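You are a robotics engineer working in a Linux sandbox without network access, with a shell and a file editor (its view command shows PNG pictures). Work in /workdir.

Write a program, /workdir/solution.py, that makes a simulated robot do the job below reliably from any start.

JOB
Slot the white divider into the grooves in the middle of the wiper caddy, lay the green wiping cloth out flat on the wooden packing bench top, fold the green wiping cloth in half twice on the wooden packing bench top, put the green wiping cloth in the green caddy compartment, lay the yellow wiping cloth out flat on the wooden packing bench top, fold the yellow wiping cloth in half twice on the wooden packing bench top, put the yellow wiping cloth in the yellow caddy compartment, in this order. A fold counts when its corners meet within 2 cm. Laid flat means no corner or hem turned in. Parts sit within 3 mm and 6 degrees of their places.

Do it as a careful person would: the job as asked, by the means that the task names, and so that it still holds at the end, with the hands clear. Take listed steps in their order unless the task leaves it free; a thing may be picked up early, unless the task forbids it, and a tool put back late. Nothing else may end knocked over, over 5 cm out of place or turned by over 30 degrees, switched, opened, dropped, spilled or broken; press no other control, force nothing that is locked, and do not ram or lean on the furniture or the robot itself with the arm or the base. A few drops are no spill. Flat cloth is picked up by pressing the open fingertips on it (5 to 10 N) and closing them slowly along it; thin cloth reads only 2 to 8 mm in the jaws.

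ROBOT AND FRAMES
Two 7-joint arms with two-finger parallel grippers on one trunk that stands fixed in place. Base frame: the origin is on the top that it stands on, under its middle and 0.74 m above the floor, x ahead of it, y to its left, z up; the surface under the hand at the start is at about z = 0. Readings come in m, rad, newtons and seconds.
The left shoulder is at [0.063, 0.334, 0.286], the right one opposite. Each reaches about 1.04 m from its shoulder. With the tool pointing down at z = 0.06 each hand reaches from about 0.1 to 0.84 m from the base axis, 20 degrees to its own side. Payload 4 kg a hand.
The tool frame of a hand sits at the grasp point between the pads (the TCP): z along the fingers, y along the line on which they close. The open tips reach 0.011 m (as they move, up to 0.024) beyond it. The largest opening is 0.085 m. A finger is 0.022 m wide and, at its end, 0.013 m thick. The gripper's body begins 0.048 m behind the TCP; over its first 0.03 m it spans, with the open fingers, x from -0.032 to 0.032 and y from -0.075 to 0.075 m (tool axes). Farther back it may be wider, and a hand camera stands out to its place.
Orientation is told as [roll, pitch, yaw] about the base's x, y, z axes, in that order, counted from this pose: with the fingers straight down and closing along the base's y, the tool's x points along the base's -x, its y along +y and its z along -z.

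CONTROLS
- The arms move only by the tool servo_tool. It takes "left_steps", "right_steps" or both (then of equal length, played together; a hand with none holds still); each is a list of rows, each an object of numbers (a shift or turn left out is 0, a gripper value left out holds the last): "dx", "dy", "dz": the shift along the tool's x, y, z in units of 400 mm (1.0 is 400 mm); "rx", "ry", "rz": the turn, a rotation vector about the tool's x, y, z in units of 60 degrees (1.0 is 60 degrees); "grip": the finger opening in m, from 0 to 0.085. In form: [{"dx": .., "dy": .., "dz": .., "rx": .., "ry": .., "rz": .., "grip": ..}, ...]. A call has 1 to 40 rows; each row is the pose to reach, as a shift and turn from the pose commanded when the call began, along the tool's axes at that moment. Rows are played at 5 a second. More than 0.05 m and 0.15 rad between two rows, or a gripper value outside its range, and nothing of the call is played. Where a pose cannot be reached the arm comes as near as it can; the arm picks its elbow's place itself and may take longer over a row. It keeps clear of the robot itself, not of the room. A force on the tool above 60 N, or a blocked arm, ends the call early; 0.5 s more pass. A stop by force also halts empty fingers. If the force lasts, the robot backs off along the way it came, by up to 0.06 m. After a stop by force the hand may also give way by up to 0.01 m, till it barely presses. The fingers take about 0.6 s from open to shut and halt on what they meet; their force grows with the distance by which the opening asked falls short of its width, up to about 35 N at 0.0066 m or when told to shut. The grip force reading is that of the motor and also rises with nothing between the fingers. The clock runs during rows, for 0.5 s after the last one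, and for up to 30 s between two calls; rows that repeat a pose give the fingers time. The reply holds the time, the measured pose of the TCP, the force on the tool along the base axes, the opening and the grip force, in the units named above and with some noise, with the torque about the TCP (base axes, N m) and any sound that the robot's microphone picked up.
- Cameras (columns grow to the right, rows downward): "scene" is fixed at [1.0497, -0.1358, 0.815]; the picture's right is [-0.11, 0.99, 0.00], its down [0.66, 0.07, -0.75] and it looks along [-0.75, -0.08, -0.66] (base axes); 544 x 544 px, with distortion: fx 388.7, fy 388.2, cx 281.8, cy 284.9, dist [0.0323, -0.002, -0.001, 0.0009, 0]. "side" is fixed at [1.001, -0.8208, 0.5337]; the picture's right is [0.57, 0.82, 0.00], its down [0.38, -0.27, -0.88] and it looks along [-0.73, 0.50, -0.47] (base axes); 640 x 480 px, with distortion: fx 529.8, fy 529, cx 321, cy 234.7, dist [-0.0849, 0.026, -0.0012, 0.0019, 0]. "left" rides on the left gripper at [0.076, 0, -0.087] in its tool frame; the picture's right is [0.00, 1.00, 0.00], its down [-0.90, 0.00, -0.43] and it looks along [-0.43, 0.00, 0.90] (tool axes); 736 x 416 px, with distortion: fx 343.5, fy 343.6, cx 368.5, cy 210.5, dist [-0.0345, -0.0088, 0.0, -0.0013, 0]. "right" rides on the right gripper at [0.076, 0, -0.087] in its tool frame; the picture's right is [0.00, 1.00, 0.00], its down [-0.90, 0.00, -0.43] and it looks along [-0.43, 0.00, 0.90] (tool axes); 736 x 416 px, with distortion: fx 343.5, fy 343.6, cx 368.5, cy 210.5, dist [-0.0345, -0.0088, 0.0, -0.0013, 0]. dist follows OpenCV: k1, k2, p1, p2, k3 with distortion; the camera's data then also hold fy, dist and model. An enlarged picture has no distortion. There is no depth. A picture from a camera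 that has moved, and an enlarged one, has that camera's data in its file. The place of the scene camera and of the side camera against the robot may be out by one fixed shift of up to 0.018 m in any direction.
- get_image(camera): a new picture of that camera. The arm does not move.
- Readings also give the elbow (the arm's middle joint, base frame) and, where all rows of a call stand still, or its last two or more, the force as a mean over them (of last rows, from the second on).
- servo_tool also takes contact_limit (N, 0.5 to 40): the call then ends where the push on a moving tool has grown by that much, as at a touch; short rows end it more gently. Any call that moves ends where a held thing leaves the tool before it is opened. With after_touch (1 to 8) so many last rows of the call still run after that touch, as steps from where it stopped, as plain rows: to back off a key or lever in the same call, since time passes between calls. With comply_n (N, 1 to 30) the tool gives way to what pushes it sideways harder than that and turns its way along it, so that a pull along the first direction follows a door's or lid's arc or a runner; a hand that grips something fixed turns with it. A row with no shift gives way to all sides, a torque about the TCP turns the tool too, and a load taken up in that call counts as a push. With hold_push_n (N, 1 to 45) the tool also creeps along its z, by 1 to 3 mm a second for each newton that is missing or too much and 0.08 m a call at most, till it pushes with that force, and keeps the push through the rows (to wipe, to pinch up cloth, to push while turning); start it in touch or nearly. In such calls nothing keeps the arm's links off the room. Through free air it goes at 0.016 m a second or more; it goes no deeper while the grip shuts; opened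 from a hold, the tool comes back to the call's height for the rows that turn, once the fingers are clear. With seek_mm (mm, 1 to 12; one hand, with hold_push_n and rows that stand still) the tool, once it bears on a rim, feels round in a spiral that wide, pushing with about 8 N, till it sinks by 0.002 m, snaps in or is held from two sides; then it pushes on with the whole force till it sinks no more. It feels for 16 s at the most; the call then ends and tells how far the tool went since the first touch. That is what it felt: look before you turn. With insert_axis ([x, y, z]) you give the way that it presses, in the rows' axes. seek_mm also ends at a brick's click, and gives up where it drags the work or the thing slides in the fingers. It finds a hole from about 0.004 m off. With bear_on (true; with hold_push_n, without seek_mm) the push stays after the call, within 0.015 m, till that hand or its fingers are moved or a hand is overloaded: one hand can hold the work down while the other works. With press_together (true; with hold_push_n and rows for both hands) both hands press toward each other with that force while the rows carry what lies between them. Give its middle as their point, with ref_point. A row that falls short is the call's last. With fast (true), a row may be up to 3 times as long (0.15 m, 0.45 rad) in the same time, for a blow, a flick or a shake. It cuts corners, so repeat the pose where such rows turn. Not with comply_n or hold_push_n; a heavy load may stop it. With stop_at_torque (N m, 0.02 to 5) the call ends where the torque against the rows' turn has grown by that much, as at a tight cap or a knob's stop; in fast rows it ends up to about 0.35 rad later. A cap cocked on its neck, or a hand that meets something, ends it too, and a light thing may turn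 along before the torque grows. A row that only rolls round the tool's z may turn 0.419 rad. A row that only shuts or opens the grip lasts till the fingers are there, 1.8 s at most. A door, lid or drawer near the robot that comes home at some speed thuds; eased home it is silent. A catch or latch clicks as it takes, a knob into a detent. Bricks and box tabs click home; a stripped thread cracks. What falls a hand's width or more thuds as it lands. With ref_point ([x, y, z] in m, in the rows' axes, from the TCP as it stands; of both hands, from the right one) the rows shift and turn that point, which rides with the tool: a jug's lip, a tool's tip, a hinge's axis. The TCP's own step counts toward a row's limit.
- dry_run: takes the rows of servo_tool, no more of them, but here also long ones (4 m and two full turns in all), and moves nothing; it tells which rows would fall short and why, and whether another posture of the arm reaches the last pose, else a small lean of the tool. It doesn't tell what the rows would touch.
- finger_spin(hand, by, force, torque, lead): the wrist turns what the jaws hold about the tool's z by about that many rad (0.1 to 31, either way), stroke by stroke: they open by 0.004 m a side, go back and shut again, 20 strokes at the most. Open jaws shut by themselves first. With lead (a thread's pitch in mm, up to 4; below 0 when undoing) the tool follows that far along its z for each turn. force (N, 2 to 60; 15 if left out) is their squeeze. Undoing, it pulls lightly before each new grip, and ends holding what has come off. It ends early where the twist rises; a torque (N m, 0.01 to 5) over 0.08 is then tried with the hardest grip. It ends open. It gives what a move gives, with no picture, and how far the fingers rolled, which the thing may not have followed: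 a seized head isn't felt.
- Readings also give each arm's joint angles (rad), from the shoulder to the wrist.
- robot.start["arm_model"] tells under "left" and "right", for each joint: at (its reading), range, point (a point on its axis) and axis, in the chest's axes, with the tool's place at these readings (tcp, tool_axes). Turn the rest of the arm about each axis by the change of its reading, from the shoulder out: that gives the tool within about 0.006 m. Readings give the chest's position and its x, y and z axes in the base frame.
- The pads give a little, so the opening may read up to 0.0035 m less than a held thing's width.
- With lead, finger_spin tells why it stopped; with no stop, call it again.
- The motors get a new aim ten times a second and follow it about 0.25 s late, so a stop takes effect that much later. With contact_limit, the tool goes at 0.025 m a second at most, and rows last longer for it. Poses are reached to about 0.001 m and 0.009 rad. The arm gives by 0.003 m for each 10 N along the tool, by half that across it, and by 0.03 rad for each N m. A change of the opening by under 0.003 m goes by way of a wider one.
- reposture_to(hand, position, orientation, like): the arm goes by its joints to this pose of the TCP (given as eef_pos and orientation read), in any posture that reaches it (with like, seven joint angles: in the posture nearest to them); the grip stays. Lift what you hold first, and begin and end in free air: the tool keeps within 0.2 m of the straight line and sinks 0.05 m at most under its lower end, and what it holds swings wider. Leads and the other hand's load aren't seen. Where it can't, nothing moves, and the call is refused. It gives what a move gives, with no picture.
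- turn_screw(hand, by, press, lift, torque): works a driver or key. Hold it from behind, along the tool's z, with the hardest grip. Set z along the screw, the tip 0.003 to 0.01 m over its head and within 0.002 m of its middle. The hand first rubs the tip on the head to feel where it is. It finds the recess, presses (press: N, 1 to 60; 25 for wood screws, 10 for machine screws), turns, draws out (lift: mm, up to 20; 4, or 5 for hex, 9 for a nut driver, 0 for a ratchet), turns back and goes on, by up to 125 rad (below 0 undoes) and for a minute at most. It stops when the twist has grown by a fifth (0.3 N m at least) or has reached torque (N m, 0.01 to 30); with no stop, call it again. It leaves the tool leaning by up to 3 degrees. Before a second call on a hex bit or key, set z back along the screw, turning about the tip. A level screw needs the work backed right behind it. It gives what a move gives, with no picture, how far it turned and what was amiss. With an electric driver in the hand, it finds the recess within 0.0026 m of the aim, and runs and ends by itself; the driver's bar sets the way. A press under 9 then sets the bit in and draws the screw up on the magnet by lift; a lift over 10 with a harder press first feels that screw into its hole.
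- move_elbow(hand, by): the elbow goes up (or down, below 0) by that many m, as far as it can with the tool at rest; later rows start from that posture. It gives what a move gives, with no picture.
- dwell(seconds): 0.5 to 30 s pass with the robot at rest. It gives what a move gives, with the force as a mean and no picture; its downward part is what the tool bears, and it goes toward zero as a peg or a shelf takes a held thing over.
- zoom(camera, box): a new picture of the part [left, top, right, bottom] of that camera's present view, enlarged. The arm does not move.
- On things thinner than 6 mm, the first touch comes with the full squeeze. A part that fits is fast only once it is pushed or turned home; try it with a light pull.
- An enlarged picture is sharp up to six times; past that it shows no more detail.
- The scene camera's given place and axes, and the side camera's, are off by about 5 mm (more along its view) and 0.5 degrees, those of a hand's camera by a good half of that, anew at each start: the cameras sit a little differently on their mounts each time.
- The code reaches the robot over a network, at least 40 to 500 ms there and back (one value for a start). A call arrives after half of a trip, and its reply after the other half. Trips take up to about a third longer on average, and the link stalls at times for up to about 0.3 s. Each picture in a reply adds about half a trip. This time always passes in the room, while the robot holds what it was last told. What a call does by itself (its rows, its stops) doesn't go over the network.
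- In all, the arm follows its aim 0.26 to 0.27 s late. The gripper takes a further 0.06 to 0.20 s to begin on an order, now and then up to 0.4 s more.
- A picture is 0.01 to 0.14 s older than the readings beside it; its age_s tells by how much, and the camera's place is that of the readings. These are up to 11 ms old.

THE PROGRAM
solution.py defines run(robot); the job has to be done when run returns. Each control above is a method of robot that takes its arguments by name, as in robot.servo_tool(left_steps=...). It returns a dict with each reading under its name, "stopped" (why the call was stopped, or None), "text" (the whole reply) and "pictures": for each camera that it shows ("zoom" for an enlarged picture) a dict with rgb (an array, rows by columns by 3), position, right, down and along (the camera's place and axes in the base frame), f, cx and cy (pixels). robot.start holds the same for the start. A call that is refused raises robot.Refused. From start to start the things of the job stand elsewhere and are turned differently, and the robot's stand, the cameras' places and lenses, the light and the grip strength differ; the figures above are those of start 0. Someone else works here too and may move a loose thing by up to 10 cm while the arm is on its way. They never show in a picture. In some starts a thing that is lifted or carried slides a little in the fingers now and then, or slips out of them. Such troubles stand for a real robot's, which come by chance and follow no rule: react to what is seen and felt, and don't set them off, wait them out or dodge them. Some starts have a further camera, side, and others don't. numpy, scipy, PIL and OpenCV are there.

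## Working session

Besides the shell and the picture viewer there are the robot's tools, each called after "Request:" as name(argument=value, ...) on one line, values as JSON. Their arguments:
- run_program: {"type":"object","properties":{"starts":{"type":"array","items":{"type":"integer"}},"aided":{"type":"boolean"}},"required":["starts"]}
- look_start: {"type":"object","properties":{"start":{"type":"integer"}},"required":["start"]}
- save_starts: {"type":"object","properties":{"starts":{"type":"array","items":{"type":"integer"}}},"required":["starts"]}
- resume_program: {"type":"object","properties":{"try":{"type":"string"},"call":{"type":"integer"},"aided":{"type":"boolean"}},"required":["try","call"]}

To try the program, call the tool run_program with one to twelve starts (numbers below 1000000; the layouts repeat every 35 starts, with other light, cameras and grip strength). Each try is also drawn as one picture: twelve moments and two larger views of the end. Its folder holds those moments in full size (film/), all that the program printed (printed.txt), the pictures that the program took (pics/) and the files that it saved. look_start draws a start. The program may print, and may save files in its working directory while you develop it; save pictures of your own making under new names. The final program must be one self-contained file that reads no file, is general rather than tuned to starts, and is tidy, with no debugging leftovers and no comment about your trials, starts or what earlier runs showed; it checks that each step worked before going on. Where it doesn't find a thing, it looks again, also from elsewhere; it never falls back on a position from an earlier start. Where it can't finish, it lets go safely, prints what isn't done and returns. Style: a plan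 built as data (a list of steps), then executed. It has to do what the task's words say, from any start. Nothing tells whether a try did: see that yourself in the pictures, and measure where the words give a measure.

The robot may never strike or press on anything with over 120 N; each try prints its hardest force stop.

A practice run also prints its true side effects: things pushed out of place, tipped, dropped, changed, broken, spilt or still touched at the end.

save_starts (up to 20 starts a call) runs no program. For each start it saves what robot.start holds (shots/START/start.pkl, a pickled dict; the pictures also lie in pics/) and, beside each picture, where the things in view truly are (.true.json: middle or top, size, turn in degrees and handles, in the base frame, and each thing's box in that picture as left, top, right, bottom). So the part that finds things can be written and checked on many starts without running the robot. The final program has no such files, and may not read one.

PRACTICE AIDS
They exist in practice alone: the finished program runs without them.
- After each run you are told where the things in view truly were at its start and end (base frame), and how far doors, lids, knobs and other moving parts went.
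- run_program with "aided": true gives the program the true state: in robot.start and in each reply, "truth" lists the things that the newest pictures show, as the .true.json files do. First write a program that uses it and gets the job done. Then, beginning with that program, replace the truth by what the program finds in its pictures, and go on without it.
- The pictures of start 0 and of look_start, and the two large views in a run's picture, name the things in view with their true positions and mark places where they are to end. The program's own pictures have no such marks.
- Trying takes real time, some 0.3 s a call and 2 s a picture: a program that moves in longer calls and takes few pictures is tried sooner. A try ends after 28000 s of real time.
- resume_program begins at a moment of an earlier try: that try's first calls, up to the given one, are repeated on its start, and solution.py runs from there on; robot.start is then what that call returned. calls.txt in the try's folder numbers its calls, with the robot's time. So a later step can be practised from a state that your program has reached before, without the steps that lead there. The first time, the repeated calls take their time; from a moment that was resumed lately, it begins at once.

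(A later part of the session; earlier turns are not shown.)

```bash
cd /workdir; sed -n 1,330p src/c_job.py
```

```text
# ---------------------------------------------------------------- the job

class Job:
    """The steps of the job. Each one looks at its result and raises Trouble where that is not right."""

    def __init__(self, robot):
        self.bot = Bot(robot)
        self.where, self.half = {}, {}
        self.work = self.view = self.cloth_side = None

    # ------------------------------------------------------------ finding things

    def survey(self):
        """Finds the caddy and the cloths, and sets both hand cameras right by the bench's colour and the caddy's rim."""
        bot = self.bot
        for shift in ((0, 0), (0.05, -0.2), (0, 0.2)):
            spots = {"left": np.add((0.35, 0.22), shift), "right": np.add((0.33, -0.45), shift)}
            bot.move({h: (overhead(h, spots[h], 0.6, 0), WIDE) for h in HANDS})
            pics, bot.gains = {}, {}
            for h in HANDS:
                pic = bot.picture(h)
                bot.gains[h] = white_balance(pic, spots[h] * (1, 0.5))
                pics[h] = {**pic, "rgb": (pic["rgb"] * bot.gains[h]).astype(np.uint8)}
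            score, centre, angle = best_match(pics["left"], spots["left"], RIM, 0.55, caddy_score)
            if score > 0.7:
                break
        else:
            raise Trouble("the caddy was not found")
        self.where = {colour: spot_cloth(pics["right"], spots["right"], colour) for colour in COLOURS}
        found = []
        for side in (-1, 1):
            bot.move({"left": overhead("left", centre, 0.34, angle - side * np.pi / 2)}, hold=1)
            pic = bot.picture("left")
            found.append(measure_caddy(pic, centre, angle))
        self.place_caddy((found[0][0] + found[1][0]) / 2, (found[0][1] + found[1][1]) / 2)
        bot.calibrate("left", pic, found[1][0] - self.caddy)
        self.half = {colour: label_side(pic, self.caddy, self.angle, colour) for colour in COLOURS}
        pic = self.look_down("right", self.caddy, 0.4, self.angle + np.pi / 2)
        bot.calibrate("right", pic, measure_caddy(pic, self.caddy, self.angle)[0] - self.caddy)
        self.edge = front_edge(pic, (self.caddy[0] + 0.2, self.wall - 0.06), 0.15)
        places = {side: np.array([self.edge - 0.168, self.caddy[1] + side * (self.caddy[1] - self.wall + 0.182)]) for side in (1, -1)}
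        self.side = 1 if abs(places[1][1]) < abs(places[-1][1]) and bench_share(pics["left"], places[1]) > 0.8 else -1
        self.work = places[self.side]
        self.lane = min(self.work[1] + 0.05, 0.21)
        note(bot, "caddy", r3(self.caddy), r3(self.angle), "edge", r3(self.edge), r3(self.work), r3(bench_share(pics["left"], places[1])), "bias", {h: r3(v) for h, v in bot.bias.items()})  # dev

    def place_caddy(self, centre, angle):
        self.caddy, self.angle = centre, angle
        self.axes = np.array([along(angle), along(angle + np.pi / 2)])
        self.wall = centre[1] - np.abs(self.axes[:, 1]) @ CADDY / 2

    def view_caddy(self):
        """A close picture of the caddy, from which its place is taken anew."""
        pic = self.look_down("left", self.caddy, 0.34, self.angle - np.pi / 2)
        self.place_caddy(*measure_caddy(pic, self.caddy, self.angle))
        return pic

    def find_caddy_again(self):
        pic = self.look_down("left", self.caddy, 0.55, 0)
        self.place_caddy(*best_match(pic, self.caddy, RIM, 0.36, caddy_score)[1:])
        self.view_caddy()
        note(self.bot, "caddy", r3(self.caddy), r3(self.angle))  # dev

    @staticmethod
    def parked(hand):
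        """Where a hand waits while the other one works."""
        return Pose((0.5, 0.55 if hand == "left" else -0.38, 0.32), np.pi + 0.6)

    def look_down(self, hand, spot, height, facing, box=None):
        """A picture from that hand's camera, with the other hand out of the way."""
        self.bot.move({h: (overhead(h, spot, height, facing) if h == hand else self.parked(h), WIDE) for h in HANDS}, hold=1)
        pic = self.bot.picture(hand, box)
        for h in HANDS:
            self.bot.settle(h)
        return pic

    def look_over(self, spot, height, box=None):
        if spot[1] > 0.065:
            return self.look_down("left", spot, height, np.pi / 2 if spot[1] < 0.3 else 0, box)
        return self.look_down("right", spot, height, 0, box)

    def search(self, colour):
        for y in (-0.5, -0.1, 0.25):
            spot = np.array([0.33, self.caddy[1] + y])
            found = spot_cloth(self.look_over(spot, 0.6), spot, colour)
            if found is not None:
                return found
        raise Trouble(f"the {colour} cloth was not found")

    def look(self, colour, z=0.002, first=0.5, close=False):
        """A view from above with the whole cloth in it."""
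        shots = [(0.36, CLOSE_BOX)] * 2 * close + [(height, BOX) for height in (first, 0.55, 0.6, 0.6, 0.6)]
        for height, box in shots:
            spot = self.search(colour) if self.where[colour] is None else self.where[colour]
            pic = hide_signs(self.look_over(spot, height, box), self.caddy, self.axes)
            view = Lying(pic, colour, spot, z)
            self.where[colour] = view.centre if view.found else None
            if view.found and view.whole:
                self.view = view
                draw(self.bot, view, colour[0])  # dev
                fine(pic, view, z, colour)  # dev
                return view
        raise Trouble(f"the {colour} cloth could not be seen whole")

    def is_clear(self, pose, opening):
        """Whether a hand in that pose keeps off the caddy's walls, the divider and the robot's feet."""
        points = hand_outline(pose, opening)
        x, y = np.abs((points[points[:, 2] < RIM + 0.006, :2] - self.caddy) @ self.axes.T).T
        outside = (x > CADDY[0] / 2 + 0.008) | (y > CADDY[1] / 2 + 0.008)
        inside = (x > 0.016) & (x < CADDY[0] / 2 - 0.012) & (y < CADDY[1] / 2 - 0.012)
        feet = np.array([*(SHOULDER[h][:2] for h in HANDS), (0, 0)])
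        return (outside.all() or inside.all()) and np.linalg.norm(points[:, None, :2] - feet, axis=-1).min() > 0.09

    # ------------------------------------------------------------ the divider

    def find_divider(self):
        for shift in ((0, 0.15), (0.08, -0.1), (-0.05, 0.3)):
            pic = self.look_down("left", self.caddy + shift, 0.55, 0)
            score, centre, angle = best_match(pic, self.caddy, 0.03, 0.48, divider_score)
            if score > 35:
                return centre, angle
        raise Trouble("the divider was not found")

    def size_up_divider(self, centre, angle, z):
        out = bearing("left", centre)
        self.bot.move({"left": (overhead("left", centre, 0.34, out + wrap(angle + np.pi / 2 - out, np.pi)), WIDE)}, hold=1)
        found = measure_divider(self.bot.picture("left"), centre, angle, z)
        note(self.bot, "divider", np.round(np.r_[found[0], np.degrees(found[1]), found[2:]], 4).tolist())  # dev
        return found

    def take_divider(self):
        """Grasps the standing divider by its middle. Gives the grab, and the length that the divider showed."""
        bot = self.bot
        centre, angle, length, _ = self.size_up_divider(*self.find_divider(), DIVIDER[2])
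        if abs(length - DIVIDER[0]) > 0.012:
            raise Trouble("the divider does not look right")
        grab = Pose(at(centre, 0.012), jaw_yaw("left", centre, angle + np.pi / 2))
        bot.move({"left": (grab.by(0.11 * UP), 0.045)})
        again = measure_divider(bot.picture("left"), centre, angle)
        if distance(again[0], centre) > 0.004 or abs(wrap(again[1] - angle, np.pi)) > 0.05:
            raise Trouble("the divider has moved")
        bot.move({"left": grab.by(0.036 * UP)})
        if bot.move({"left": grab}, contact_limit=5):
            raise Trouble("the fingers met something on their way to the divider")
        bot.grip(0, "left")
        if abs(bot.gap("left") - DIVIDER[1]) > 0.006:
            bot.grip(0.045, "left")
            raise Trouble("the divider was missed")
        return grab, length

    def slot_divider(self):
        bot = self.bot
        grab, length = self.take_divider()
        try:
            self.lower_into_grooves(grab)
        except Trouble:
            if bot.holds("left"):
                bot.rise(0.085, "left")
                bot.move({"left": grab.by(0.075 * UP)}, {"left": grab.by(0.03 * UP)}, step=0.03)
                bot.move({"left": grab.by(-0.004 * UP)}, contact_limit=12)
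            raise
        finally:
            bot.grip(0.035, "left")
            bot.rise(0.1, "left")
        pic = self.view_caddy()
        centre, angle, seen, _ = measure_divider(pic, self.caddy, self.angle + np.pi / 2, RIM)
        note(bot, "seated", np.round(np.r_[centre - self.caddy, wrap(angle - self.angle - np.pi / 2, np.pi), seen - length], 4).tolist())  # dev
        if distance(centre, self.caddy) > 0.003 or abs(wrap(angle - self.angle - np.pi / 2, np.pi)) > 0.05 or abs(seen - length) > 0.005:
            raise Trouble("the divider does not sit in its grooves")

    def lower_into_grooves(self, grab):
        """One end goes in first and is eased against its wall, which lines the other end up."""
        bot, way = self.bot, self.axes[1]
        slot = Pose(at(self.caddy, 0.016), jaw_yaw("left", self.caddy, self.angle))

        def over(shift, aside, z, tilt=0.0):
            return {"left": Pose(slot.p + at((aside, shift) @ self.axes, z), slot.yaw, -way * tilt)}

        bot.move({"left": grab.by(0.072 * UP)}, over(-0.003, 0, 0.068, 0.045), step=0.03)
        for aside in (0, -0.0018, 0.0018):
            bot.move(over(-0.003, aside, 0.048, 0.045), hold=1)
            if bot.move(over(-0.003, aside, 0.0365, 0.045), contact_limit=6):
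                note(bot, "in touch", r3(bot.aim["left"].p))  # dev
                continue
            bot.move(over(0.002, aside, 0.0365, 0.045), step=0.002, hold=1)
            bot.move(over(0.0015, aside, 0.031), over(0.0005, aside, 0.02), over(0.0005, aside, -0.004), contact_limit=8)
            note(bot, "in", r3(bot.aim["left"].p), bot.last["left_ft_force"])  # dev
            if bot.aim["left"].p[2] > slot.p[2] + 0.004:
                stuck, swings = bot.aim["left"], 0.025 * np.sin(np.linspace(0, 2 * np.pi, 25))
                bot.play({"left": [(Pose(stuck.p + at(self.axes[0] * s * DIVIDER[0] / 2), stuck.yaw + s), None) for s in swings]}, hold_push_n=7)
                bot.move(over(0, aside, -0.004), contact_limit=8)
                note(bot, "in wiggled", r3(bot.aim["left"].p), bot.last["left_ft_force"])  # dev
            if bot.aim["left"].p[2] < slot.p[2] + 0.004:
                return
            break
        raise Trouble("the divider did not go down in its grooves")

    # ------------------------------------------------------------ handling cloth

    def pinch_pose(self, hand, spot, closing, near=None, leaning=(0.0, 0.0)):
        """Both fingertips on the bench about that spot, or None where the hand cannot get there."""
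        side, yaw = np.array([-closing[1], closing[0]]), jaw_yaw(hand, spot, heading(closing), near)
        for lean in sorted(np.arange(-0.54, 0.55, 0.02), key=lambda lean: abs(lean - side @ leaning)):
            pose = Pose(at(spot + np.clip(lean / 20, -0.006, 0.006) * side, 0.011 * abs(np.sin(lean))), yaw, side * lean)
            if 0.252 < stretch(hand, pose) and stretch(hand, pose.by(0.03 * UP)) < 0.722 and self.is_clear(pose, PINCH):
                return pose
        return None

    def pinch_pair(self, spots, closings, turn=0.0):
        """Pinch poses for both hands that leave the wrists room to carry the cloth to the work place, or None."""
        def strain(yaw):
            return max(abs(yaw + t - np.pi - bearing(h, p)) for h in HANDS for p, t in ((spots[h], 0), (self.work, turn)))

        line = unit(spots["left"] - spots["right"])
        leans = splay({"left": spots["left"] - 0.012 * line, "right": spots["right"]})
        yaw = min(heading(line) + np.pi * np.arange(-1, 4), key=strain)
        grabs = {h: self.pinch_pose(h, spots[h], closings[h], yaw, leans[h]) for h in HANDS}
        crowded = any(distance(spots[a], SHOULDER[b][:2]) < 0.21 for a, b in (HANDS, HANDS[::-1]))
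        if None in grabs.values() or strain(yaw) > 2.85 or crowded:
            return None
        left, right = (grabs[h].p[:2] - 0.12 * grabs[h].lean for h in HANDS)
        return grabs if (left - right) @ line > CAMERA_ROOM - 0.008 else None

    def approach(self, grabs, opening):
        """Brings the fingertips to just above those poses."""
        def above(pose, z):
            return pose.by(z * UP + pose.R[:, 2] * shortfall(opening))

        idle = {h: self.parked(h) for h in HANDS if not self.bot.holds(h)}
        self.bot.move(idle | {h: (within_reach(h, above(g, 0.1)), opening) for h, g in grabs.items()},
                      *({h: above(g, z) for h, g in grabs.items()} for z in (0.04, 0.02, 0.008)))

    def press(self, grabs, opening):
        """Sets the open fingertips down on the cloth."""
        if grabs is None or None in grabs.values():
            raise Trouble("the cloth is out of reach")
        self.approach(grabs, opening)
        self.bot.play({h: [(self.bot.aim[h].by(-0.004 * UP), opening)] * 6 for h in grabs}, hold_push_n=PUSH)

    def gather(self, paths):
        """Closes the pressed fingertips along those paths and checks that they have caught cloth."""
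        bot = self.bot
        bot.play({h: path + path[-1:] for h, path in paths.items()}, hold_push_n=PUSH)
        bot.move({h: (bot.aim[h], 0) for h in paths}, hold=1)
        note(bot, "pinch", [(h[0], r3(bot.aim[h].p), r3(bot.aim[h].lean), bot.gap(h)) for h in paths])  # dev
        if not bot.holds(*paths):
            bot.grip(PINCH, *paths)
            raise Trouble("a pinch missed the cloth")

    def pinch(self, grabs):
        self.press(grabs, PINCH)
        self.gather({h: [(self.bot.aim[h], gap) for gap in np.linspace(PINCH, 0, 9)[1:]] for h in grabs})

    def carry(self, held, *stops, step=0.03, hold=0):
        """Moves held poses as one body: their middle to each (x, y, z) in turn, turned by a fourth value if given."""
        middle, legs = np.mean([pose.p for pose in held.values()], 0), []
        for stop in stops:
            turn = sum(stop[3:])
            places = {h: stop[:3] + turned(turn) @ at(pose.p - middle) for h, pose in held.items()}
            legs.append({h: within_reach(h, Pose(places[h], held[h].yaw + turn, lean)) for h, lean in splay(places).items()})
        self.bot.move(*legs, step=step, hold=hold)
        if not self.bot.holds(*held):
            raise Trouble("the cloth slipped out of the fingers")

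    def shake(self, *hands):
        """Shakes the hanging cloth up and down to loosen its folds."""
        bot = self.bot
        bot.play({h: [(within_reach(h, bot.aim[h].by(z * UP)), 0) for z in (0.11, 0) * 3 + (0, 0)] for h in hands}, fast=True)

    def held(self, *hands):
        return {h: self.bot.aim[h] for h in hands}

    def draw_in(self, held, length, margin, low):
        """Hangs cloth of that length beyond the bench's front edge and draws it in over it, which opens out its corners."""
        y, top = self.work[1], max(pose.p[2] for pose in held.values())
        self.carry(held, (self.edge + 0.035, y, top), step=0.04, hold=2)
        path = ((-0.043, 0.92 * length), (0.33 * length, 0.54 * length), (0.8 * length, low + 0.016), (length + margin, low))
        self.carry(held, *((self.edge - 0.008 - back, y, z) for back, z in path), step=0.027, hold=1)

    def draw_out(self, held):
        """Lays the hanging cloth down from the back of the work place to its front."""
        end = self.edge - 0.065
        self.carry(held, (end - 0.3, self.work[1], 0.28), step=0.04, hold=2)
        path = ((0.3, 0.26), (0.22, 0.23), (0.12, 0.125), (0.03, 0.045), (0, 0.03))
        self.carry(held, *((end - back, self.work[1], z) for back, z in path), step=0.027, hold=1)

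    def spread(self, poses, way, strokes):
        """Presses the fingertips on the bench and plays strokes of (opening, shift along `way`)."""
        def pressed(pose, gap, shift):
            return pose.to(at(pose.p[:2] + way * shift, 0.011 * np.sin(np.linalg.norm(pose.lean)) - 0.001 - shortfall(gap))), gap

        self.bot.play({h: [pressed(pose, *s) for s in (strokes[0], *strokes, strokes[-1])] for h, pose in poses.items()})
        note(self.bot, "spread", [(r3(self.bot.aim[h].p[2]), self.bot.last[h + "_ft_force"][2]) for h in poses])  # dev
        self.bot.rise(0.12, *poses)

    def smooth_out(self, way, *hands):
        """Lets go at the bench: the margin is laid down ahead, and the opening fingers smooth the pinched crest out."""
        bot = self.bot
        bot.move(*({h: bot.aim[h].to(at(bot.aim[h].p[:2] - way * back, z)) for h in hands} for back, z in ((0.004, 0.014), (0.01, 0.005))))
        strokes = [(0, 0), (0, 0.007), (0, 0.014)] + [(gap, 0.014 + gap / 2) for gap in np.linspace(0.007, 0.056, 8)]
        room = max(s for s in np.linspace(0, 1, 6) if not s or all(stretch(h, bot.aim[h].by(at(way * 0.04 * s))) > 0.235 for h in hands))
        self.spread(self.held(*hands), way, [(gap, shift * room) for gap, shift in strokes])

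    def iron(self, place, way):
        """Holds the cloth with one finger and strokes a crease out with the other one. Tells whether there was room."""
        start = place - 0.028 * way
        for width in (0.08, 0.068, 0.056):
            for hand in sorted(HANDS, key=lambda h: abs(distance(start, SHOULDER[h][:2]) - 0.45)):
                pose = self.pinch_pose(hand, start, way)
                end = pose and pose.by(at(way * width / 2))
                if pose and self.is_clear(end, width) and 0.245 < stretch(hand, end) < 0.725:
                    note(self.bot, "IRON", hand, r3(way), width)  # dev
                    mark({hand: pose})  # dev
                    self.approach({hand: pose}, 0.004)
                    self.spread({hand: pose}, way, [(gap, gap / 2) for gap in np.linspace(0.004, width, 10)])
                    return True
        return False

    def drop(self, way, *hands):
        """Opens the fingers just above the bench and draws them off the cloth."""
        bot = self.bot
        bot.grip(0.035, *hands)
        bot.move(*({h: within_reach(h, bot.aim[h].by(at(way * 0.015, z))) for h in hands} for z in (0.02, 0.12)))

    def let_go(self):
        """Puts down whatever the hands hold and takes them up."""
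        bot = self.bot
        for hand in HANDS:
            if not bot.holds(hand):
                with suppress(Trouble):
```

```bash
cd /workdir; sed -n 331,600p src/c_job.py; cat src/d_plan.py src/z_dev.py; cat /tmp/x5.py /tmp/xi.py /tmp/sub.py; cat tools/build.sh tools/var.sh
```

```text
                    if hand in bot.shut:
                        bot.grip(0.05, hand)
                    bot.rise(0.15, hand)
                    bot.move({hand: self.parked(hand)})
        holding = [h for h in HANDS if bot.holds(h)]
        with suppress(Trouble):
            if any(bot.aim[h].p[2] > 0.13 or bot.aim[h].p[0] > self.edge - 0.038 for h in holding):
                bot.rise(0.42, *holding)
                self.draw_in(self.held(*holding), SIDE, 0.04, 0.04)
        for hand in holding:
            with suppress(Trouble):
                bot.grip(0.05, hand)
                bot.rise(0.18, hand)
        for hand in HANDS:
            bot.settle(hand)

    # ------------------------------------------------------------ laying a cloth out flat

    def lay_flat(self, colour):
        """Unfolds the cloth round by round: by one edge while it is a heap, then by a hem, and at last by strokes."""
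        avoid, spin, strokes = [], 0.0, 0
        for _ in range(ROUNDS):
            view = self.look(colour)
            if self.is_flat(view) and self.fold_grabs(view):
                note(self.bot, "FLAT")  # dev
                return
            try:
                strokes += 1
                crease = strokes < 3 and self.choose_crease(view)
                if crease and self.iron(*crease):
                    continue
                hem = self.choose_hem(view, avoid, spin)
                grabs, strokes = hem[0] if hem else self.choose_edge(view, avoid), 0
                avoid += [grab.p[:2] for grab in grabs.values()]
                self.pinch(grabs)
                self.where[colour] = self.work
                if hem:
                    self.lay_by_hem(*hem[1:], bunched=view.area < 0.85 * SIDE ** 2)
                else:
                    self.trail(*grabs)
                avoid, spin = [self.bot.aim[h].p[:2] for h in grabs], hem[1] if hem else 0.0
            except Trouble as trouble:
                note(self.bot, "TROUBLE", trouble)  # dev
                self.let_go()
        raise Trouble(f"the {colour} cloth would not lie flat")

    @staticmethod
    def is_flat(view):
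        size, (stray, blunt) = view.box()[2], view.misfit()
        square = np.abs(size - SIDE).max() < 0.012 and np.ptp(size) < 0.009 and stray < 0.009 and blunt < 0.011
        return square and view.tips()[0][0] < 0.0065 and view.relief() < 0.3

    @staticmethod
    def choose_crease(view):
        """The place of a crease or a curled corner that a stroke may take out, and the stroke's way, or None."""
        if view.area < 0.88 * SIDE ** 2 or view.box()[2].min() < SIDE - 0.035:
            return None
        (missing, tip, out), (place, way) = view.tips()[0], view.lump()
        if view.relief() > 0.22:
            at_corner = missing > 0.0065 and distance(place, tip) < 0.035
            outward = np.linalg.norm(view.outline - place - 0.03 * way, axis=1).min() < 0.035
            return (place, out) if at_corner else (place, way) if outward and view.misfit()[1] < 0.04 else None
        return (tip - 0.01 * out, out) if 0.0065 < missing < 0.016 and view.misfit()[0] < 0.012 else None

    def choose_hem(self, view, avoid, spin):
        """The best hem that both hands can take: their grabs, the turn that sets it along y, and the way to draw it.
        A cloth that is nearly flat goes round by quarter turns, so that each hem in its turn trails over the bench's edge."""
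        options = []
        for flaw, *ends in view.hems():
            tried = [sum(distance(end[0], spot) < 0.055 for spot in avoid) for end in ends]
            for left, right in (ends, ends[::-1]):
                line = left[0] - right[0]
                turn, way = wrap(np.pi / 2 - heading(line)), np.sign(cross(line, left[2]))
                cost = flaw + 0.8 * way + 0.5 * sum(tried) + 2.5 * min(tried)
                if view.area < 0.8 * SIDE ** 2:
                    cost += 0.4 * abs(turn)
                else:
                    cost += 2.0 * (way > 0) + 1.2 * (abs(turn) < 0.8) + 0.7 * (turn * spin < -1)
                if abs(turn) < 1.9 and cost < 12.5:
                    options.append((cost, dict(zip(HANDS, (left, right))), turn, way))
        for cost, ends, turn, way in sorted(options, key=lambda option: option[0]):
            spots = {h: tip + INSET @ (u, v) for h, (tip, u, v) in ends.items()}
            grabs = min(map(view.room_at, spots.values())) > 0.03 and self.pinch_pair(spots, {h: end[2] for h, end in ends.items()}, turn)
            if grabs:
                note(self.bot, "RELAY cost", r3(cost), "span", r3(distance(*(e[0] for e in ends.values()))), "turn", r3(turn), "way", way)  # dev
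                mark(grabs)  # dev
                return grabs, turn, way
        return None

    def choose_edge(self, view, avoid):
        """A grab for one hand alone: on a smooth piece of the cloth's edge, or else in its middle."""
        places = [(30, view.centre, along(angle)) for angle in np.arange(4) * np.pi / 4]
        for index in range(0, len(view.outline), 8):
            site = view.edge(index, 1)
            u, v = site.ways(1)
            places.append((site.flaw, site.tip + 0.022 * u + 0.015 * v, u))
        for flaw, spot, u in sorted(places, key=lambda place: place[0] + 40 * (view.room_at(place[1]) < 0.035)
                                    + 3 * sum(distance(place[1], other) < 0.05 for other in avoid)):
            for hand in ("right", "left"):
                grab = self.pinch_pose(hand, spot, u)
                if grab is not None:
                    note(self.bot, "PICK flaw", r3(flaw), hand)  # dev
                    mark({hand: grab})  # dev
                    return {hand: grab}
        raise Trouble("the cloth is out of reach")

    def lay_by_hem(self, turn, way, bunched):
        """Lifts the pinched hem and lays the cloth down anew."""
        held = self.held(*HANDS)
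        start = (held["left"].p + held["right"].p)[:2] / 2
        path = ((0, 0.05), (0.1, 0.13), (0.4, 0.22), (0.7, 0.28), (1, 0.3))
        self.carry(held, *((*(start + (self.work - start) * s), z, turn * s) for s, z in path), step=0.04)
        if bunched:
            self.shake(*HANDS)
        if way < 0:
            unheld = max(SIDE - 2 * INSET[0] - distance(held["left"].p, held["right"].p), 0)
            self.draw_in(self.held(*HANDS), SIDE - INSET[1] - PINCH / 2, 0.003 + 0.25 * unheld, 0.024)
        else:
            self.draw_out(self.held(*HANDS))
        self.smooth_out(along(0) * way, *HANDS)

    def trail(self, hand):
        """Shakes the cloth out from one hand and trails it over the bench's edge, so that a corner shows."""
        bot = self.bot
        start = bot.aim[hand]
        high = Pose((self.work[0], start.p[1], 0.36), bearing(hand, self.work) + np.pi)
        bot.move(*({hand: within_reach(hand, pose)} for pose in (start.by(0.2 * UP), high)))
        self.shake(hand)
        self.carry(self.held(hand), at(high.p, 0.42))
        self.draw_in(self.held(hand), SIDE, 0.07, 0.03)
        self.drop(-along(0), hand)

    # ------------------------------------------------------------ folding and stowing

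    def fold_grabs(self, view):
        """Pinches at both ends of the middle line that points at the bench's front edge."""
        centre, (u, v), size = view.box()
        return self.pinch_pair({h: centre + s * u * (size[0] / 2 - 0.013) for h, s in zip(HANDS, (1, -1))}, {h: v for h in HANDS})

    def check_fold(self, colour, folds, way, floor=0.0):
        """Looks at the cloth that has been folded that many times and has its corners that way."""
        view = self.look(colour, floor + 0.0035 * folds, 0.36, close=folds > 1)
        size = np.array([self.cloth_side / folds, self.cloth_side / 2])
        gap = max(view.overhang(size, way), view.corner_gap(way))
        note(self.bot, "FOLD", folds, "extra", r3(view.box()[2] - size), "overhang", r3(view.overhang(size, way)), "gap", r3(view.corner_gap(way)), "misfit", r3(view.misfit()), "relief", r3(view.relief()))  # dev
        folds > 1 and snap(self.bot, "folded", [*view.centre, 0.007], 0.095, cam="scene")  # dev
        if (view.box()[2] - size).min() < -0.016 or max(view.misfit()) > 0.022 or view.relief() > 0.25 + 0.25 * folds:
            raise Trouble("the cloth does not lie smooth")
        if gap > CORNER_GAPS[folds - 1]:
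            raise Trouble("the corners do not meet")

    def fold_once(self, colour):
        """Lifts the cloth by its middle line, so that the halves come together, and lays them down sideways."""
        centre, (u, _), size = self.view.box()
        self.cloth_side, way = size.mean(), along(np.pi / 2)
        goal = self.where[colour] = np.array([self.edge - 0.004 - size[0] / 2, self.lane])
        self.pinch(self.fold_grabs(self.view))
        self.carry(self.held(*HANDS), (*centre, 0.125), (*centre, 0.14, -heading(u)), step=0.025)
        held = self.held(*HANDS)
        self.carry(held, at(goal - 0.14 * way, 0.135), hold=2)
        path = ((-0.08, 0.105), (-0.03, 0.065), (0.023, 0.022), (0.048, 0.012))
        self.carry(held, *(at(goal + s * way, z) for s, z in path), step=0.025, hold=1)
        self.drop(way, *HANDS)
        self.check_fold(colour, 1, -way)

    def slide(self, start, goal, turn):
        """Presses the open fingertips on the folded cloth and slides it over the bench."""
        bot, opening = self.bot, 0.06
        self.approach({"left": Pose(at(start, 0.006), np.pi - turn)}, opening)
        first = bot.aim["left"].by(-0.004 * UP)
        last = Pose(first.p + at(goal - start), first.yaw + turn)
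        shares = np.linspace(0, 1, 2 + int(min(distance(start, goal) / 0.013 + abs(turn) / 0.1, 28)))
        bot.play({"left": [(first.mix(last, s), opening) for s in (0,) * 5 + (*shares, 1)]}, hold_push_n=6)
        bot.rise(0.08, "left")

    def scoop(self, rim, out):
        """Takes the flap that sticks out that way from that place on the bench's edge: the lower finger of the leaning hand
        lifts it, and the upper one closes on it. Tells whether all layers lie flat between them."""
        def pose(ahead, z, opening, lean):
            tip = Pose(at(rim + ahead * out, z), np.pi + self.side * np.pi / 2 + heading(out), -lean * out)
            return tip.by(tip.R[:, 2] * shortfall(opening) - at(out * np.cos(lean), -np.sin(lean)) * opening / 2)

        bot = self.bot
        lean = max(lean for lean in np.arange(0, 0.63, 0.01) if not lean or stretch("left", pose(0.004, 0, 0, lean)) < 0.726)
        low = 0.009 - WIDE * np.sin(lean)
        path = [(0.04, 0.005, WIDE), (0.034, -0.022, WIDE), (0.022, low, WIDE), (0.01, low, WIDE), (0.004, low, WIDE), (0.004, low, WIDE),
                (0.009, -0.028, WIDE), (0.012, -0.019, WIDE), (0.011, -0.01, WIDE), (0.008, -0.002, WIDE), (0.005, 0.004, 0.075)]
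        path += [(0.003, 0.006, opening) for opening in (0.064, 0.052, 0.04, 0.028, 0.018, 0.009, 0, 0)]
        rows, above = [(pose(*row, lean), row[2]) for row in path], within_reach("left", pose(0.04, 0.06, WIDE, lean))
        bot.move({"left": (above, WIDE)})
        bot.play({"left": rows})
        if bot.gap("left") > 0.005:
            bot.move({"left": (bot.aim["left"], 0)}, hold=2)
        note(bot, "scooped", bot.gap("left"), bot.last["left_finger_force"], bot.last["left_ft_force"], "lean", r3(lean))  # dev
        own(bot, "left", "shut")  # dev
        if 0.0015 < bot.gap("left") < 0.007:
            return True
        bot.play({"left": rows[::-1]})
        bot.move({"left": above})
        return False

    def take_at_edge(self, colour, folds):
        """Brings the folded cloth to the bench's front edge and takes its outer end. Gives its centre and the way to that end."""
        size = self.view.box()[2]
        for _ in range(6):
            centre, (u, _), seen = self.view.box()
            if (np.abs(seen - size) > (0.025, 0.015)).any():
                raise Trouble("the fold has come apart")
            centre += u * (size[0] - seen[0]) / 2
            edge = np.median([self.edge] + [front_edge(self.view.pic, (self.edge, centre[1] + s), 0.025) for s in (-0.1, 0.1)])
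            goal = np.array([edge + FLAPS[folds - 1] - size[0] / 2, self.lane])
            note(self.bot, "EDGE", r3(edge), r3(self.edge), "off", r3(centre - goal), r3(heading(u)), "droop", r3(size[0] - seen[0]))  # dev
            if (np.abs(centre - goal) > (0.004, 0.02)).any() or abs(heading(u)) > 0.07:
                self.slide(centre, goal, -heading(u))
                self.where[colour] = goal
            elif self.scoop(centre + u * (edge - centre[0]) / u[0], u):
                return centre, u
            self.look(colour, self.view.z, 0.36)
        raise Trouble("the cloth could not be taken at the bench's edge")

    def fold_again(self, colour):
        """Turns the outer end over onto the inner one. The fingers open as they go on, and lay the flap down ahead."""
        bot = self.bot
        middle, u = self.take_at_edge(colour, 1)
        start = bot.aim["left"]
        reach = (start.p[:2] - middle) @ u
        path = ((0.93, 0.025, 0.9), (0.72, 0.06, 0.6), (0.35, 0.092, 0.3), (-0.1, 0.1, 0), (-0.5, 0.072, 0), (-0.82, 0.032, 0), (-0.93, 0.012, 0))
        bot.move(*({"left": Pose(at(middle + u * s * reach, z), start.yaw, start.lean * share)} for s, z, share in path), step=0.02, hold=1)
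        note(bot, "placed", bot.gap("left"), r3(reach), r3(middle), r3(heading(u)))  # dev
        bot.play({"left": [(bot.aim["left"].by(at(-u * (gap - 0.004) / 2)), gap) for gap in (0.012, 0.02, 0.028, 0.028)]})
        bot.move(*({"left": within_reach("left", bot.aim["left"].by(at(-u * s, z)))} for s, z in ((0.012, 0.004), (0.028, 0.014), (0.03, 0.12))), step=0.02)
        self.where[colour] = middle - u * SIDE / 4
        self.check_fold(colour, 2, -u)

    def stow(self, colour):
        """Lifts the folded cloth by its last fold and draws it over the rim into its compartment."""
        bot = self.bot
        self.find_caddy_again()
        goal, way = self.caddy + self.half[colour] * self.axes[0] * (CADDY[0] / 4 + 0.002), -self.side * self.axes[1]
        _, u = self.take_at_edge(colour, 2)
        start = bot.aim["left"]
        lift = ((0.008, 0.04, 0.7), (0.03, 0.09, 0.3), (0.06, 0.135, 0))
        bot.move(*({"left": Pose(start.p + at(-u * back, z), start.yaw, start.lean * share)} for back, z, share in lift), step=0.025)
        bot.move({"left": Pose(at(goal - 0.14 * way, 0.135), np.pi + self.angle + 0.06)}, step=0.03, hold=2)
        self.where[colour] = goal
        path = ((-0.1, 0.118), (-0.045, 0.082), (-0.005, 0.058), (0.028, 0.042), (0.028, 0.022))
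        self.carry(self.held("left"), *(at(goal + s * way, z) for s, z in path), step=0.018, hold=1)
        note(bot, "inside", bot.gap("left"), bot.last["left_finger_force"], bot.last["left_ft_force"])  # dev
        release = ((0.001, 0, 0.012), (0.003, 0.002, 0.02), (0.005, 0.005, 0.028), (0.01, 0.012, 0.036), (0.02, 0.024, 0.04), (0.025, 0.05, 0.04), (0.025, 0.09, 0.04))
        bot.play({"left": [(bot.aim["left"].by(at(way * s, z)), opening) for s, z, opening in release]})
        self.check_fold(colour, 2, -way, floor=0.004)
        note(bot, "STOW off", r3(self.view.centre - goal), r3(np.abs((self.view.outline - goal) @ self.axes.T).max(0)))  # dev
        if np.abs((self.view.outline - goal) @ self.axes.T).max() > CADDY[1] / 2:
            raise Trouble("the cloth is not inside its compartment")
# ---------------------------------------------------------------- the plan

COLOURS = ("green", "yellow")

# Each step: what it is, what does it and with what, how many steps to go back when it fails, how often it may fail.
PLAN = [
    ("find the caddy and the cloths", Job.survey, (), 0, 3),
    ("slot the divider into the caddy", Job.slot_divider, (), 1, 8),
]
for _colour in COLOURS:
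    PLAN += [
        (f"lay the {_colour} cloth out flat", Job.lay_flat, (_colour,), 0, 1),
        (f"fold the {_colour} cloth in half", Job.fold_once, (_colour,), 1, 5),
        (f"fold the {_colour} cloth in half again", Job.fold_again, (_colour,), 2, 5),
        (f"put the {_colour} cloth in its compartment", Job.stow, (_colour,), 3, 4),
    ]


def run(robot):
    job, index, failures = Job(robot), 0, [0] * len(PLAN)
    while index < len(PLAN):
        text, action, arguments, back, allowed = PLAN[index]
        try:
            note(job.bot, "STEP", text)  # dev
            action(job, *arguments)
            index += 1
        except (Trouble, robot.Refused) as trouble:
            print(f"Could not {text}: {trouble}.")
            note(job.bot, "FAILED", trouble)  # dev
            job.let_go()
            failures[index] += 1
            if failures[index] > allowed:
                break
            index -= back
    for text, *_ in PLAN[index:]:
        print("Not done:", text)


_LOG = open("log.txt", "a")
_N = [0]
_CAM = {}
def r3(x):
    return np.round(np.array(x, float), 3).tolist()
def note(bot, *a):
    print(f"[{bot.last['time_s']:.0f}]", *a, file=_LOG, flush=True)
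def keep(im, tag):
    _N[0] += 1
    cv2.imwrite(f"v{_N[0]:02d}_{tag}.png", im)
    return _N[0]
def draw(bot, view, tag):
    m = view.map
    im = np.ascontiguousarray(m.rgb[..., ::-1].transpose(1, 0, 2)[::-1, ::-1])
    P = lambda p: tuple(int(round(300 - x * 1000)) for x in (np.asarray(p)[:2] - m.centre)[::-1])
    for c in view.corners[:5]:
        cv2.circle(im, P(c.tip), 2, (0, 0, 255), -1)
        x, y = P(c.tip - 0.016 * unit(c.back + c.ahead))
        cv2.putText(im, f"{c.flaw:.1f}", (x - 14, y + 5), 0, 0.6, (255, 0, 0), 1, cv2.LINE_AA)
    x, y = np.clip(P(view.centre), 200, 400)
    n = keep(im[y - 200:y + 200, x - 200:x + 200], tag)
    _CAM["last"] = (im, P, x, y, f"v{n:02d}_{tag}.png")
    note(bot, f"look {n} {tag} area {view.area / SIDE ** 2:.3f} at {r3(view.centre)} flaws {np.round([c.flaw for c in view.corners[:4]], 1).tolist()} hems {np.round([h[0] for h in view.hems()[:1]], 1).tolist()} box {r3(view.box()[2])} misfit {r3(view.misfit())} relief {view.relief():.2f}")
def mark(grabs):
    im, P, x, y, name = _CAM["last"]
    for h, g in grabs.items():
        cv2.line(im, P(g.p + g.R[:, 1] * PINCH / 2), P(g.p - g.R[:, 1] * PINCH / 2), (0, 0, 255) if h == "left" else (255, 0, 255), 3)
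    cv2.imwrite(name, im[y - 200:y + 200, x - 200:x + 200])
def snap(bot, tag, point, half=0.22, cam=None):
    cam = cam or SIDE_CAM(bot)
    pic = bot.robot.start["pictures"].get(cam) or _CAM.get(cam) or _CAM.setdefault(cam, bot.picture(cam))
    u = project(pic, point); r = half * pic["f"] / distance(point, pic["position"])
    H, W = pic["rgb"].shape[:2]
    u = np.clip(u, r, [W - r, H - r])
    keep(cv2.resize(bot.picture(cam, [int(v) for v in (*(u - r), *(u + r))])["rgb"][..., ::-1], (400, 400)), tag)
_run = run
def run(robot):
    import traceback
    try:
        _run(robot)
    except Exception as e:
        print(traceback.format_exc()[-900:], file=_LOG, flush=True); print("EXC", repr(e)[:150])
def SIDE_CAM(bot):
    if "has" not in _CAM:
        try: _CAM["side"] = bot.picture("side"); _CAM["has"] = True
        except Exception: _CAM["has"] = False
    return "side" if _CAM["has"] else "scene"
def fine(pic, view, z, colour):
    import pickle
    pickle.dump(({**pic, "rgb": cv2.imencode(".jpg", pic["rgb"], [1, 96])[1]}, colour, view.map.centre, z), open(f"w{_N[0]:02d}.pkl", "wb"))
    if z > 0.005:
        keep(np.ascontiguousarray(Map(pic, view.centre, z, 0.1, 0.0005).rgb[..., ::-1].transpose(1, 0, 2)[::-1, ::-1]), "fine")
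def own(bot, h, tag):
    keep(cv2.resize(bot.picture(h, [160, 0, 576, 416])["rgb"][..., ::-1], (400, 400)), tag)
def raw(bot, h, tag, *extra):
    import pickle
    pic = bot.picture(h)
    n = keep(cv2.resize(pic["rgb"][:, 160:576, ::-1], (400, 400)), tag)
    pickle.dump(({**pic, "rgb": cv2.imencode(".jpg", pic["rgb"], [1, 96])[1]}, bot.aim[h].p, bot.gap(h), *extra), open(f"r{n:02d}.pkl", "wb"))
_look = Job.look
def _limited(self, *a, **k):
    if self.bot.last["time_s"] > LIMIT: raise SystemError("dev time limit")
    return _look(self, *a, **k)
Job.look = _limited
LIMIT = 1300
def setup(robot, caddy=(0.345, 0.315), work=(0.4, 0.04), side=-1, edge=0.567, where=None):
    job = Job(robot); job.place_caddy(np.array(caddy), 0.0); job.edge = edge; job.lane = 0.09; job.work = np.array(work); job.side = side
    job.half = {"green": 1, "yellow": -1}; job.length = 0.274
    for h in HANDS:
        job.bot.gains[h] = white_balance(job.bot.picture(h), job.bot.aim[h].p[:2] * (0.8, 0.5))
    job.where["green"] = job.work if where is None else np.array(where)
    return job
def feel(job, hand, y):
    bot = job.bot; p = Pose((0.585, y, 0.08), np.pi)
    bot.move({hand: (p, 0)}, {hand: p.by(-0.092 * UP)}, hold=1)
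    bot.move({hand: bot.aim[hand].by((-0.03, 0, 0))}, contact_limit=4)
    note(bot, "feel", np.round(bot.aim[hand].p, 4), bot.last[hand + "_ft_force"])
    bot.move({hand: p.by(-0.092 * UP)}, {hand: p}); bot.shut.clear()
def go(robot, half=1, f=False):
    job = setup(robot); job.lay_flat("green")
    with suppress(Trouble): job.fold_once("green")
    if f: feel(job, "right", -0.26)
    with suppress(Trouble): job.fold_again("green")
    job.half["green"] = half; job.stow("green")
def go(robot, half=1):
    job = setup(robot); job.lay_flat("green")
    with suppress(Trouble): job.fold_once("green")
    with suppress(Trouble): job.fold_again("green")
    job.half["green"] = half; job.stow("green")
def sub(f,a,b,n=1):
    s=open(f).read()
    assert s.count(a)>=1,(f,a)
    assert n==0 or s.count(a)==n,(f,a,s.count(a))
    open(f,'w').write(s.replace(a,b))
def between(f,a,b,new):
    s=open(f).read(); i=s.index(a); j=s.index(b,i) if b else len(s)
    open(f,'w').write(s[:i]+new+s[j:])
A,B,C,D,Z=[f'/workdir/src/{x}.py' for x in('a_core','b_vision','c_job','d_plan','z_dev')]
#!/bin/bash
# build.sh [extra.py]: dev build ; build.sh final: the tidy file
cd /workdir
if [ "$1" = final ]; then cat src/a_core.py src/b_vision.py src/c_job.py src/d_plan.py | grep -v '# dev$' > solution.py
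else cat src/a_core.py src/b_vision.py src/c_job.py src/d_plan.py src/z_dev.py $1 > solution.py; fi
python3 -m py_compile solution.py && (python3 -m pyflakes solution.py 2>/dev/null; true)
python3 tools/names.py $([ "$1" = final ] && echo u)
#!/bin/bash
# var.sh lib 'python body of _run'
cd /workdir; cat $1 > /tmp/xv.py; echo "def _run(robot): $2" >> /tmp/xv.py; tools/build.sh /tmp/xv.py
```

```bash
cd /workdir; cat /tmp/t1.py; echo ------; cat /tmp/t2.py; nproc; ls runs | tail -20
```

```text
import pickle,sys,glob
exec(open('solution.py').read().split('_LOG = open')[0])
def load(s,n):
    pic,colour,c,z=pickle.load(open(f'runs/110_start{s}/w{n:02d}.pkl','rb')); pic['rgb']=cv2.imdecode(pic['rgb'],1); return Lying(pic,colour,c,z)
r3=lambda x:np.round(np.array(x,float),3).tolist()
L={'210':[8,9,10,11,12,23,24,26,27],'211':[5,6,7,9,10,37,38,52,53],'213':[7,8,9,10,12,13,17,44,45,47,48],'224':[5,7,24,25,26,27,28,44]}
if __name__=='__main__':
  for s,ns in L.items():
    for n in ns:
        v=load(s,n); print(s,n,'area',r3(v.area/v.box()[2].prod()),'box',r3(v.box()[2]),'misfit',r3(v.misfit()),'tips',r3([t[0] for t in v.tips()[:2]]),'relief',r3(v.relief()),'flat',Job.is_flat(v),'crease',Job.choose_crease(v) is not None, 'c',r3(v.centre))
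------
import pickle,sys,glob,re
exec(open('solution.py').read().split('_LOG = open')[0])
r3=lambda x:np.round(np.array(x,float),3).tolist()
def top_corner(self, signs):
    centre, axes, size = self.box()
    m = Map(self.pic, centre, self.z, size.max() / 2 + 0.01, 0.0005)
    shade = np.log(m.rgb.astype(np.float32) + 4).mean(-1)
    lines = cv2.GaussianBlur(shade, (0, 0), 1) - cv2.GaussianBlur(shade, (0, 0), 2.5)
    lines *= ndimage.binary_erosion(colour_mask(m.rgb, self.colour), iterations=7)
    inward = -axes * np.reshape(signs, (2, 1))
    corner = centre - size / 2 @ inward
    depth, slope, run = np.meshgrid(np.arange(0.003, 0.04, 0.0005), np.linspace(-0.3, 0.3, 25), np.arange(0.012, 0.042, 0.0005), indexing="ij")
    found, st = [], []
    for u, v in (inward, inward[::-1]):
        strength = np.abs(m.sample(lines, corner + (depth + slope * (run - 0.012))[..., None] * u + run[..., None] * v).mean(-1))
        k = np.unravel_index(strength.argmax(), strength.shape)
        found.append(depth[k][0]); st.append(strength[k] / np.median(strength)); st.append(strength[k]*100)
    return corner, corner + np.array(found) @ inward, found, st
ims=[]
for f in sorted(glob.glob('runs/10[5-9]*/w*.pkl')+glob.glob('runs/11[0-9]*/w*.pkl')):
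    pic,colour,c,z=pickle.load(open(f,'rb'))
    if z<0.005 or pic['f']<900: continue
    pic['rgb']=cv2.imdecode(pic['rgb'],1); v=Lying(pic,colour,c,z)
    im=np.ascontiguousarray(Map(pic, v.centre, z, 0.1, 0.0005).rgb[..., ::-1].transpose(1, 0, 2)[::-1, ::-1])
    P=lambda p: tuple(int(round(200 - x * 2000)) for x in (np.asarray(p)[:2] - v.centre)[::-1])
    way=np.array([-1,0]) if z<0.01 else np.array([0,1 if v.centre[1]<0.1 else -1])
    for k,side in enumerate((1,-1)):
        signs=way+side*np.array([-way[1],way[0]])
        a,b,found,st=top_corner(v,signs)
        cv2.circle(im,P(b),3,(0,0,255),1)
        cv2.putText(im,f"{found[0]*1000:.0f}({st[0]:.0f},{st[1]:.1f}) {found[1]*1000:.0f}({st[2]:.0f},{st[3]:.1f})",(70,170+30*k),0,0.6,(255,0,0),2)
    cv2.putText(im,re.sub(r'runs/|start|.pkl','',f),(5,15),0,0.6,(0,0,255),2)
    ims.append(im[:400,:400]); print(f,pic['f'],pic['rgb'].shape)
while len(ims)%5: ims.append(ims[0]*0)
cv2.imwrite('view/a.png',np.vstack([np.hstack(ims[i:i+5]) for i in range(0,len(ims),5)]))
2
099_start8
100_start8
101_start8
102_start8
103_start8
104_start8
105_start8
106_start100
106_start101
106_start102
106_start119
107_start8
108_start8
109_start8
110_start210
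110_start211
110_start213
110_start224
111_start211
112_start8
```

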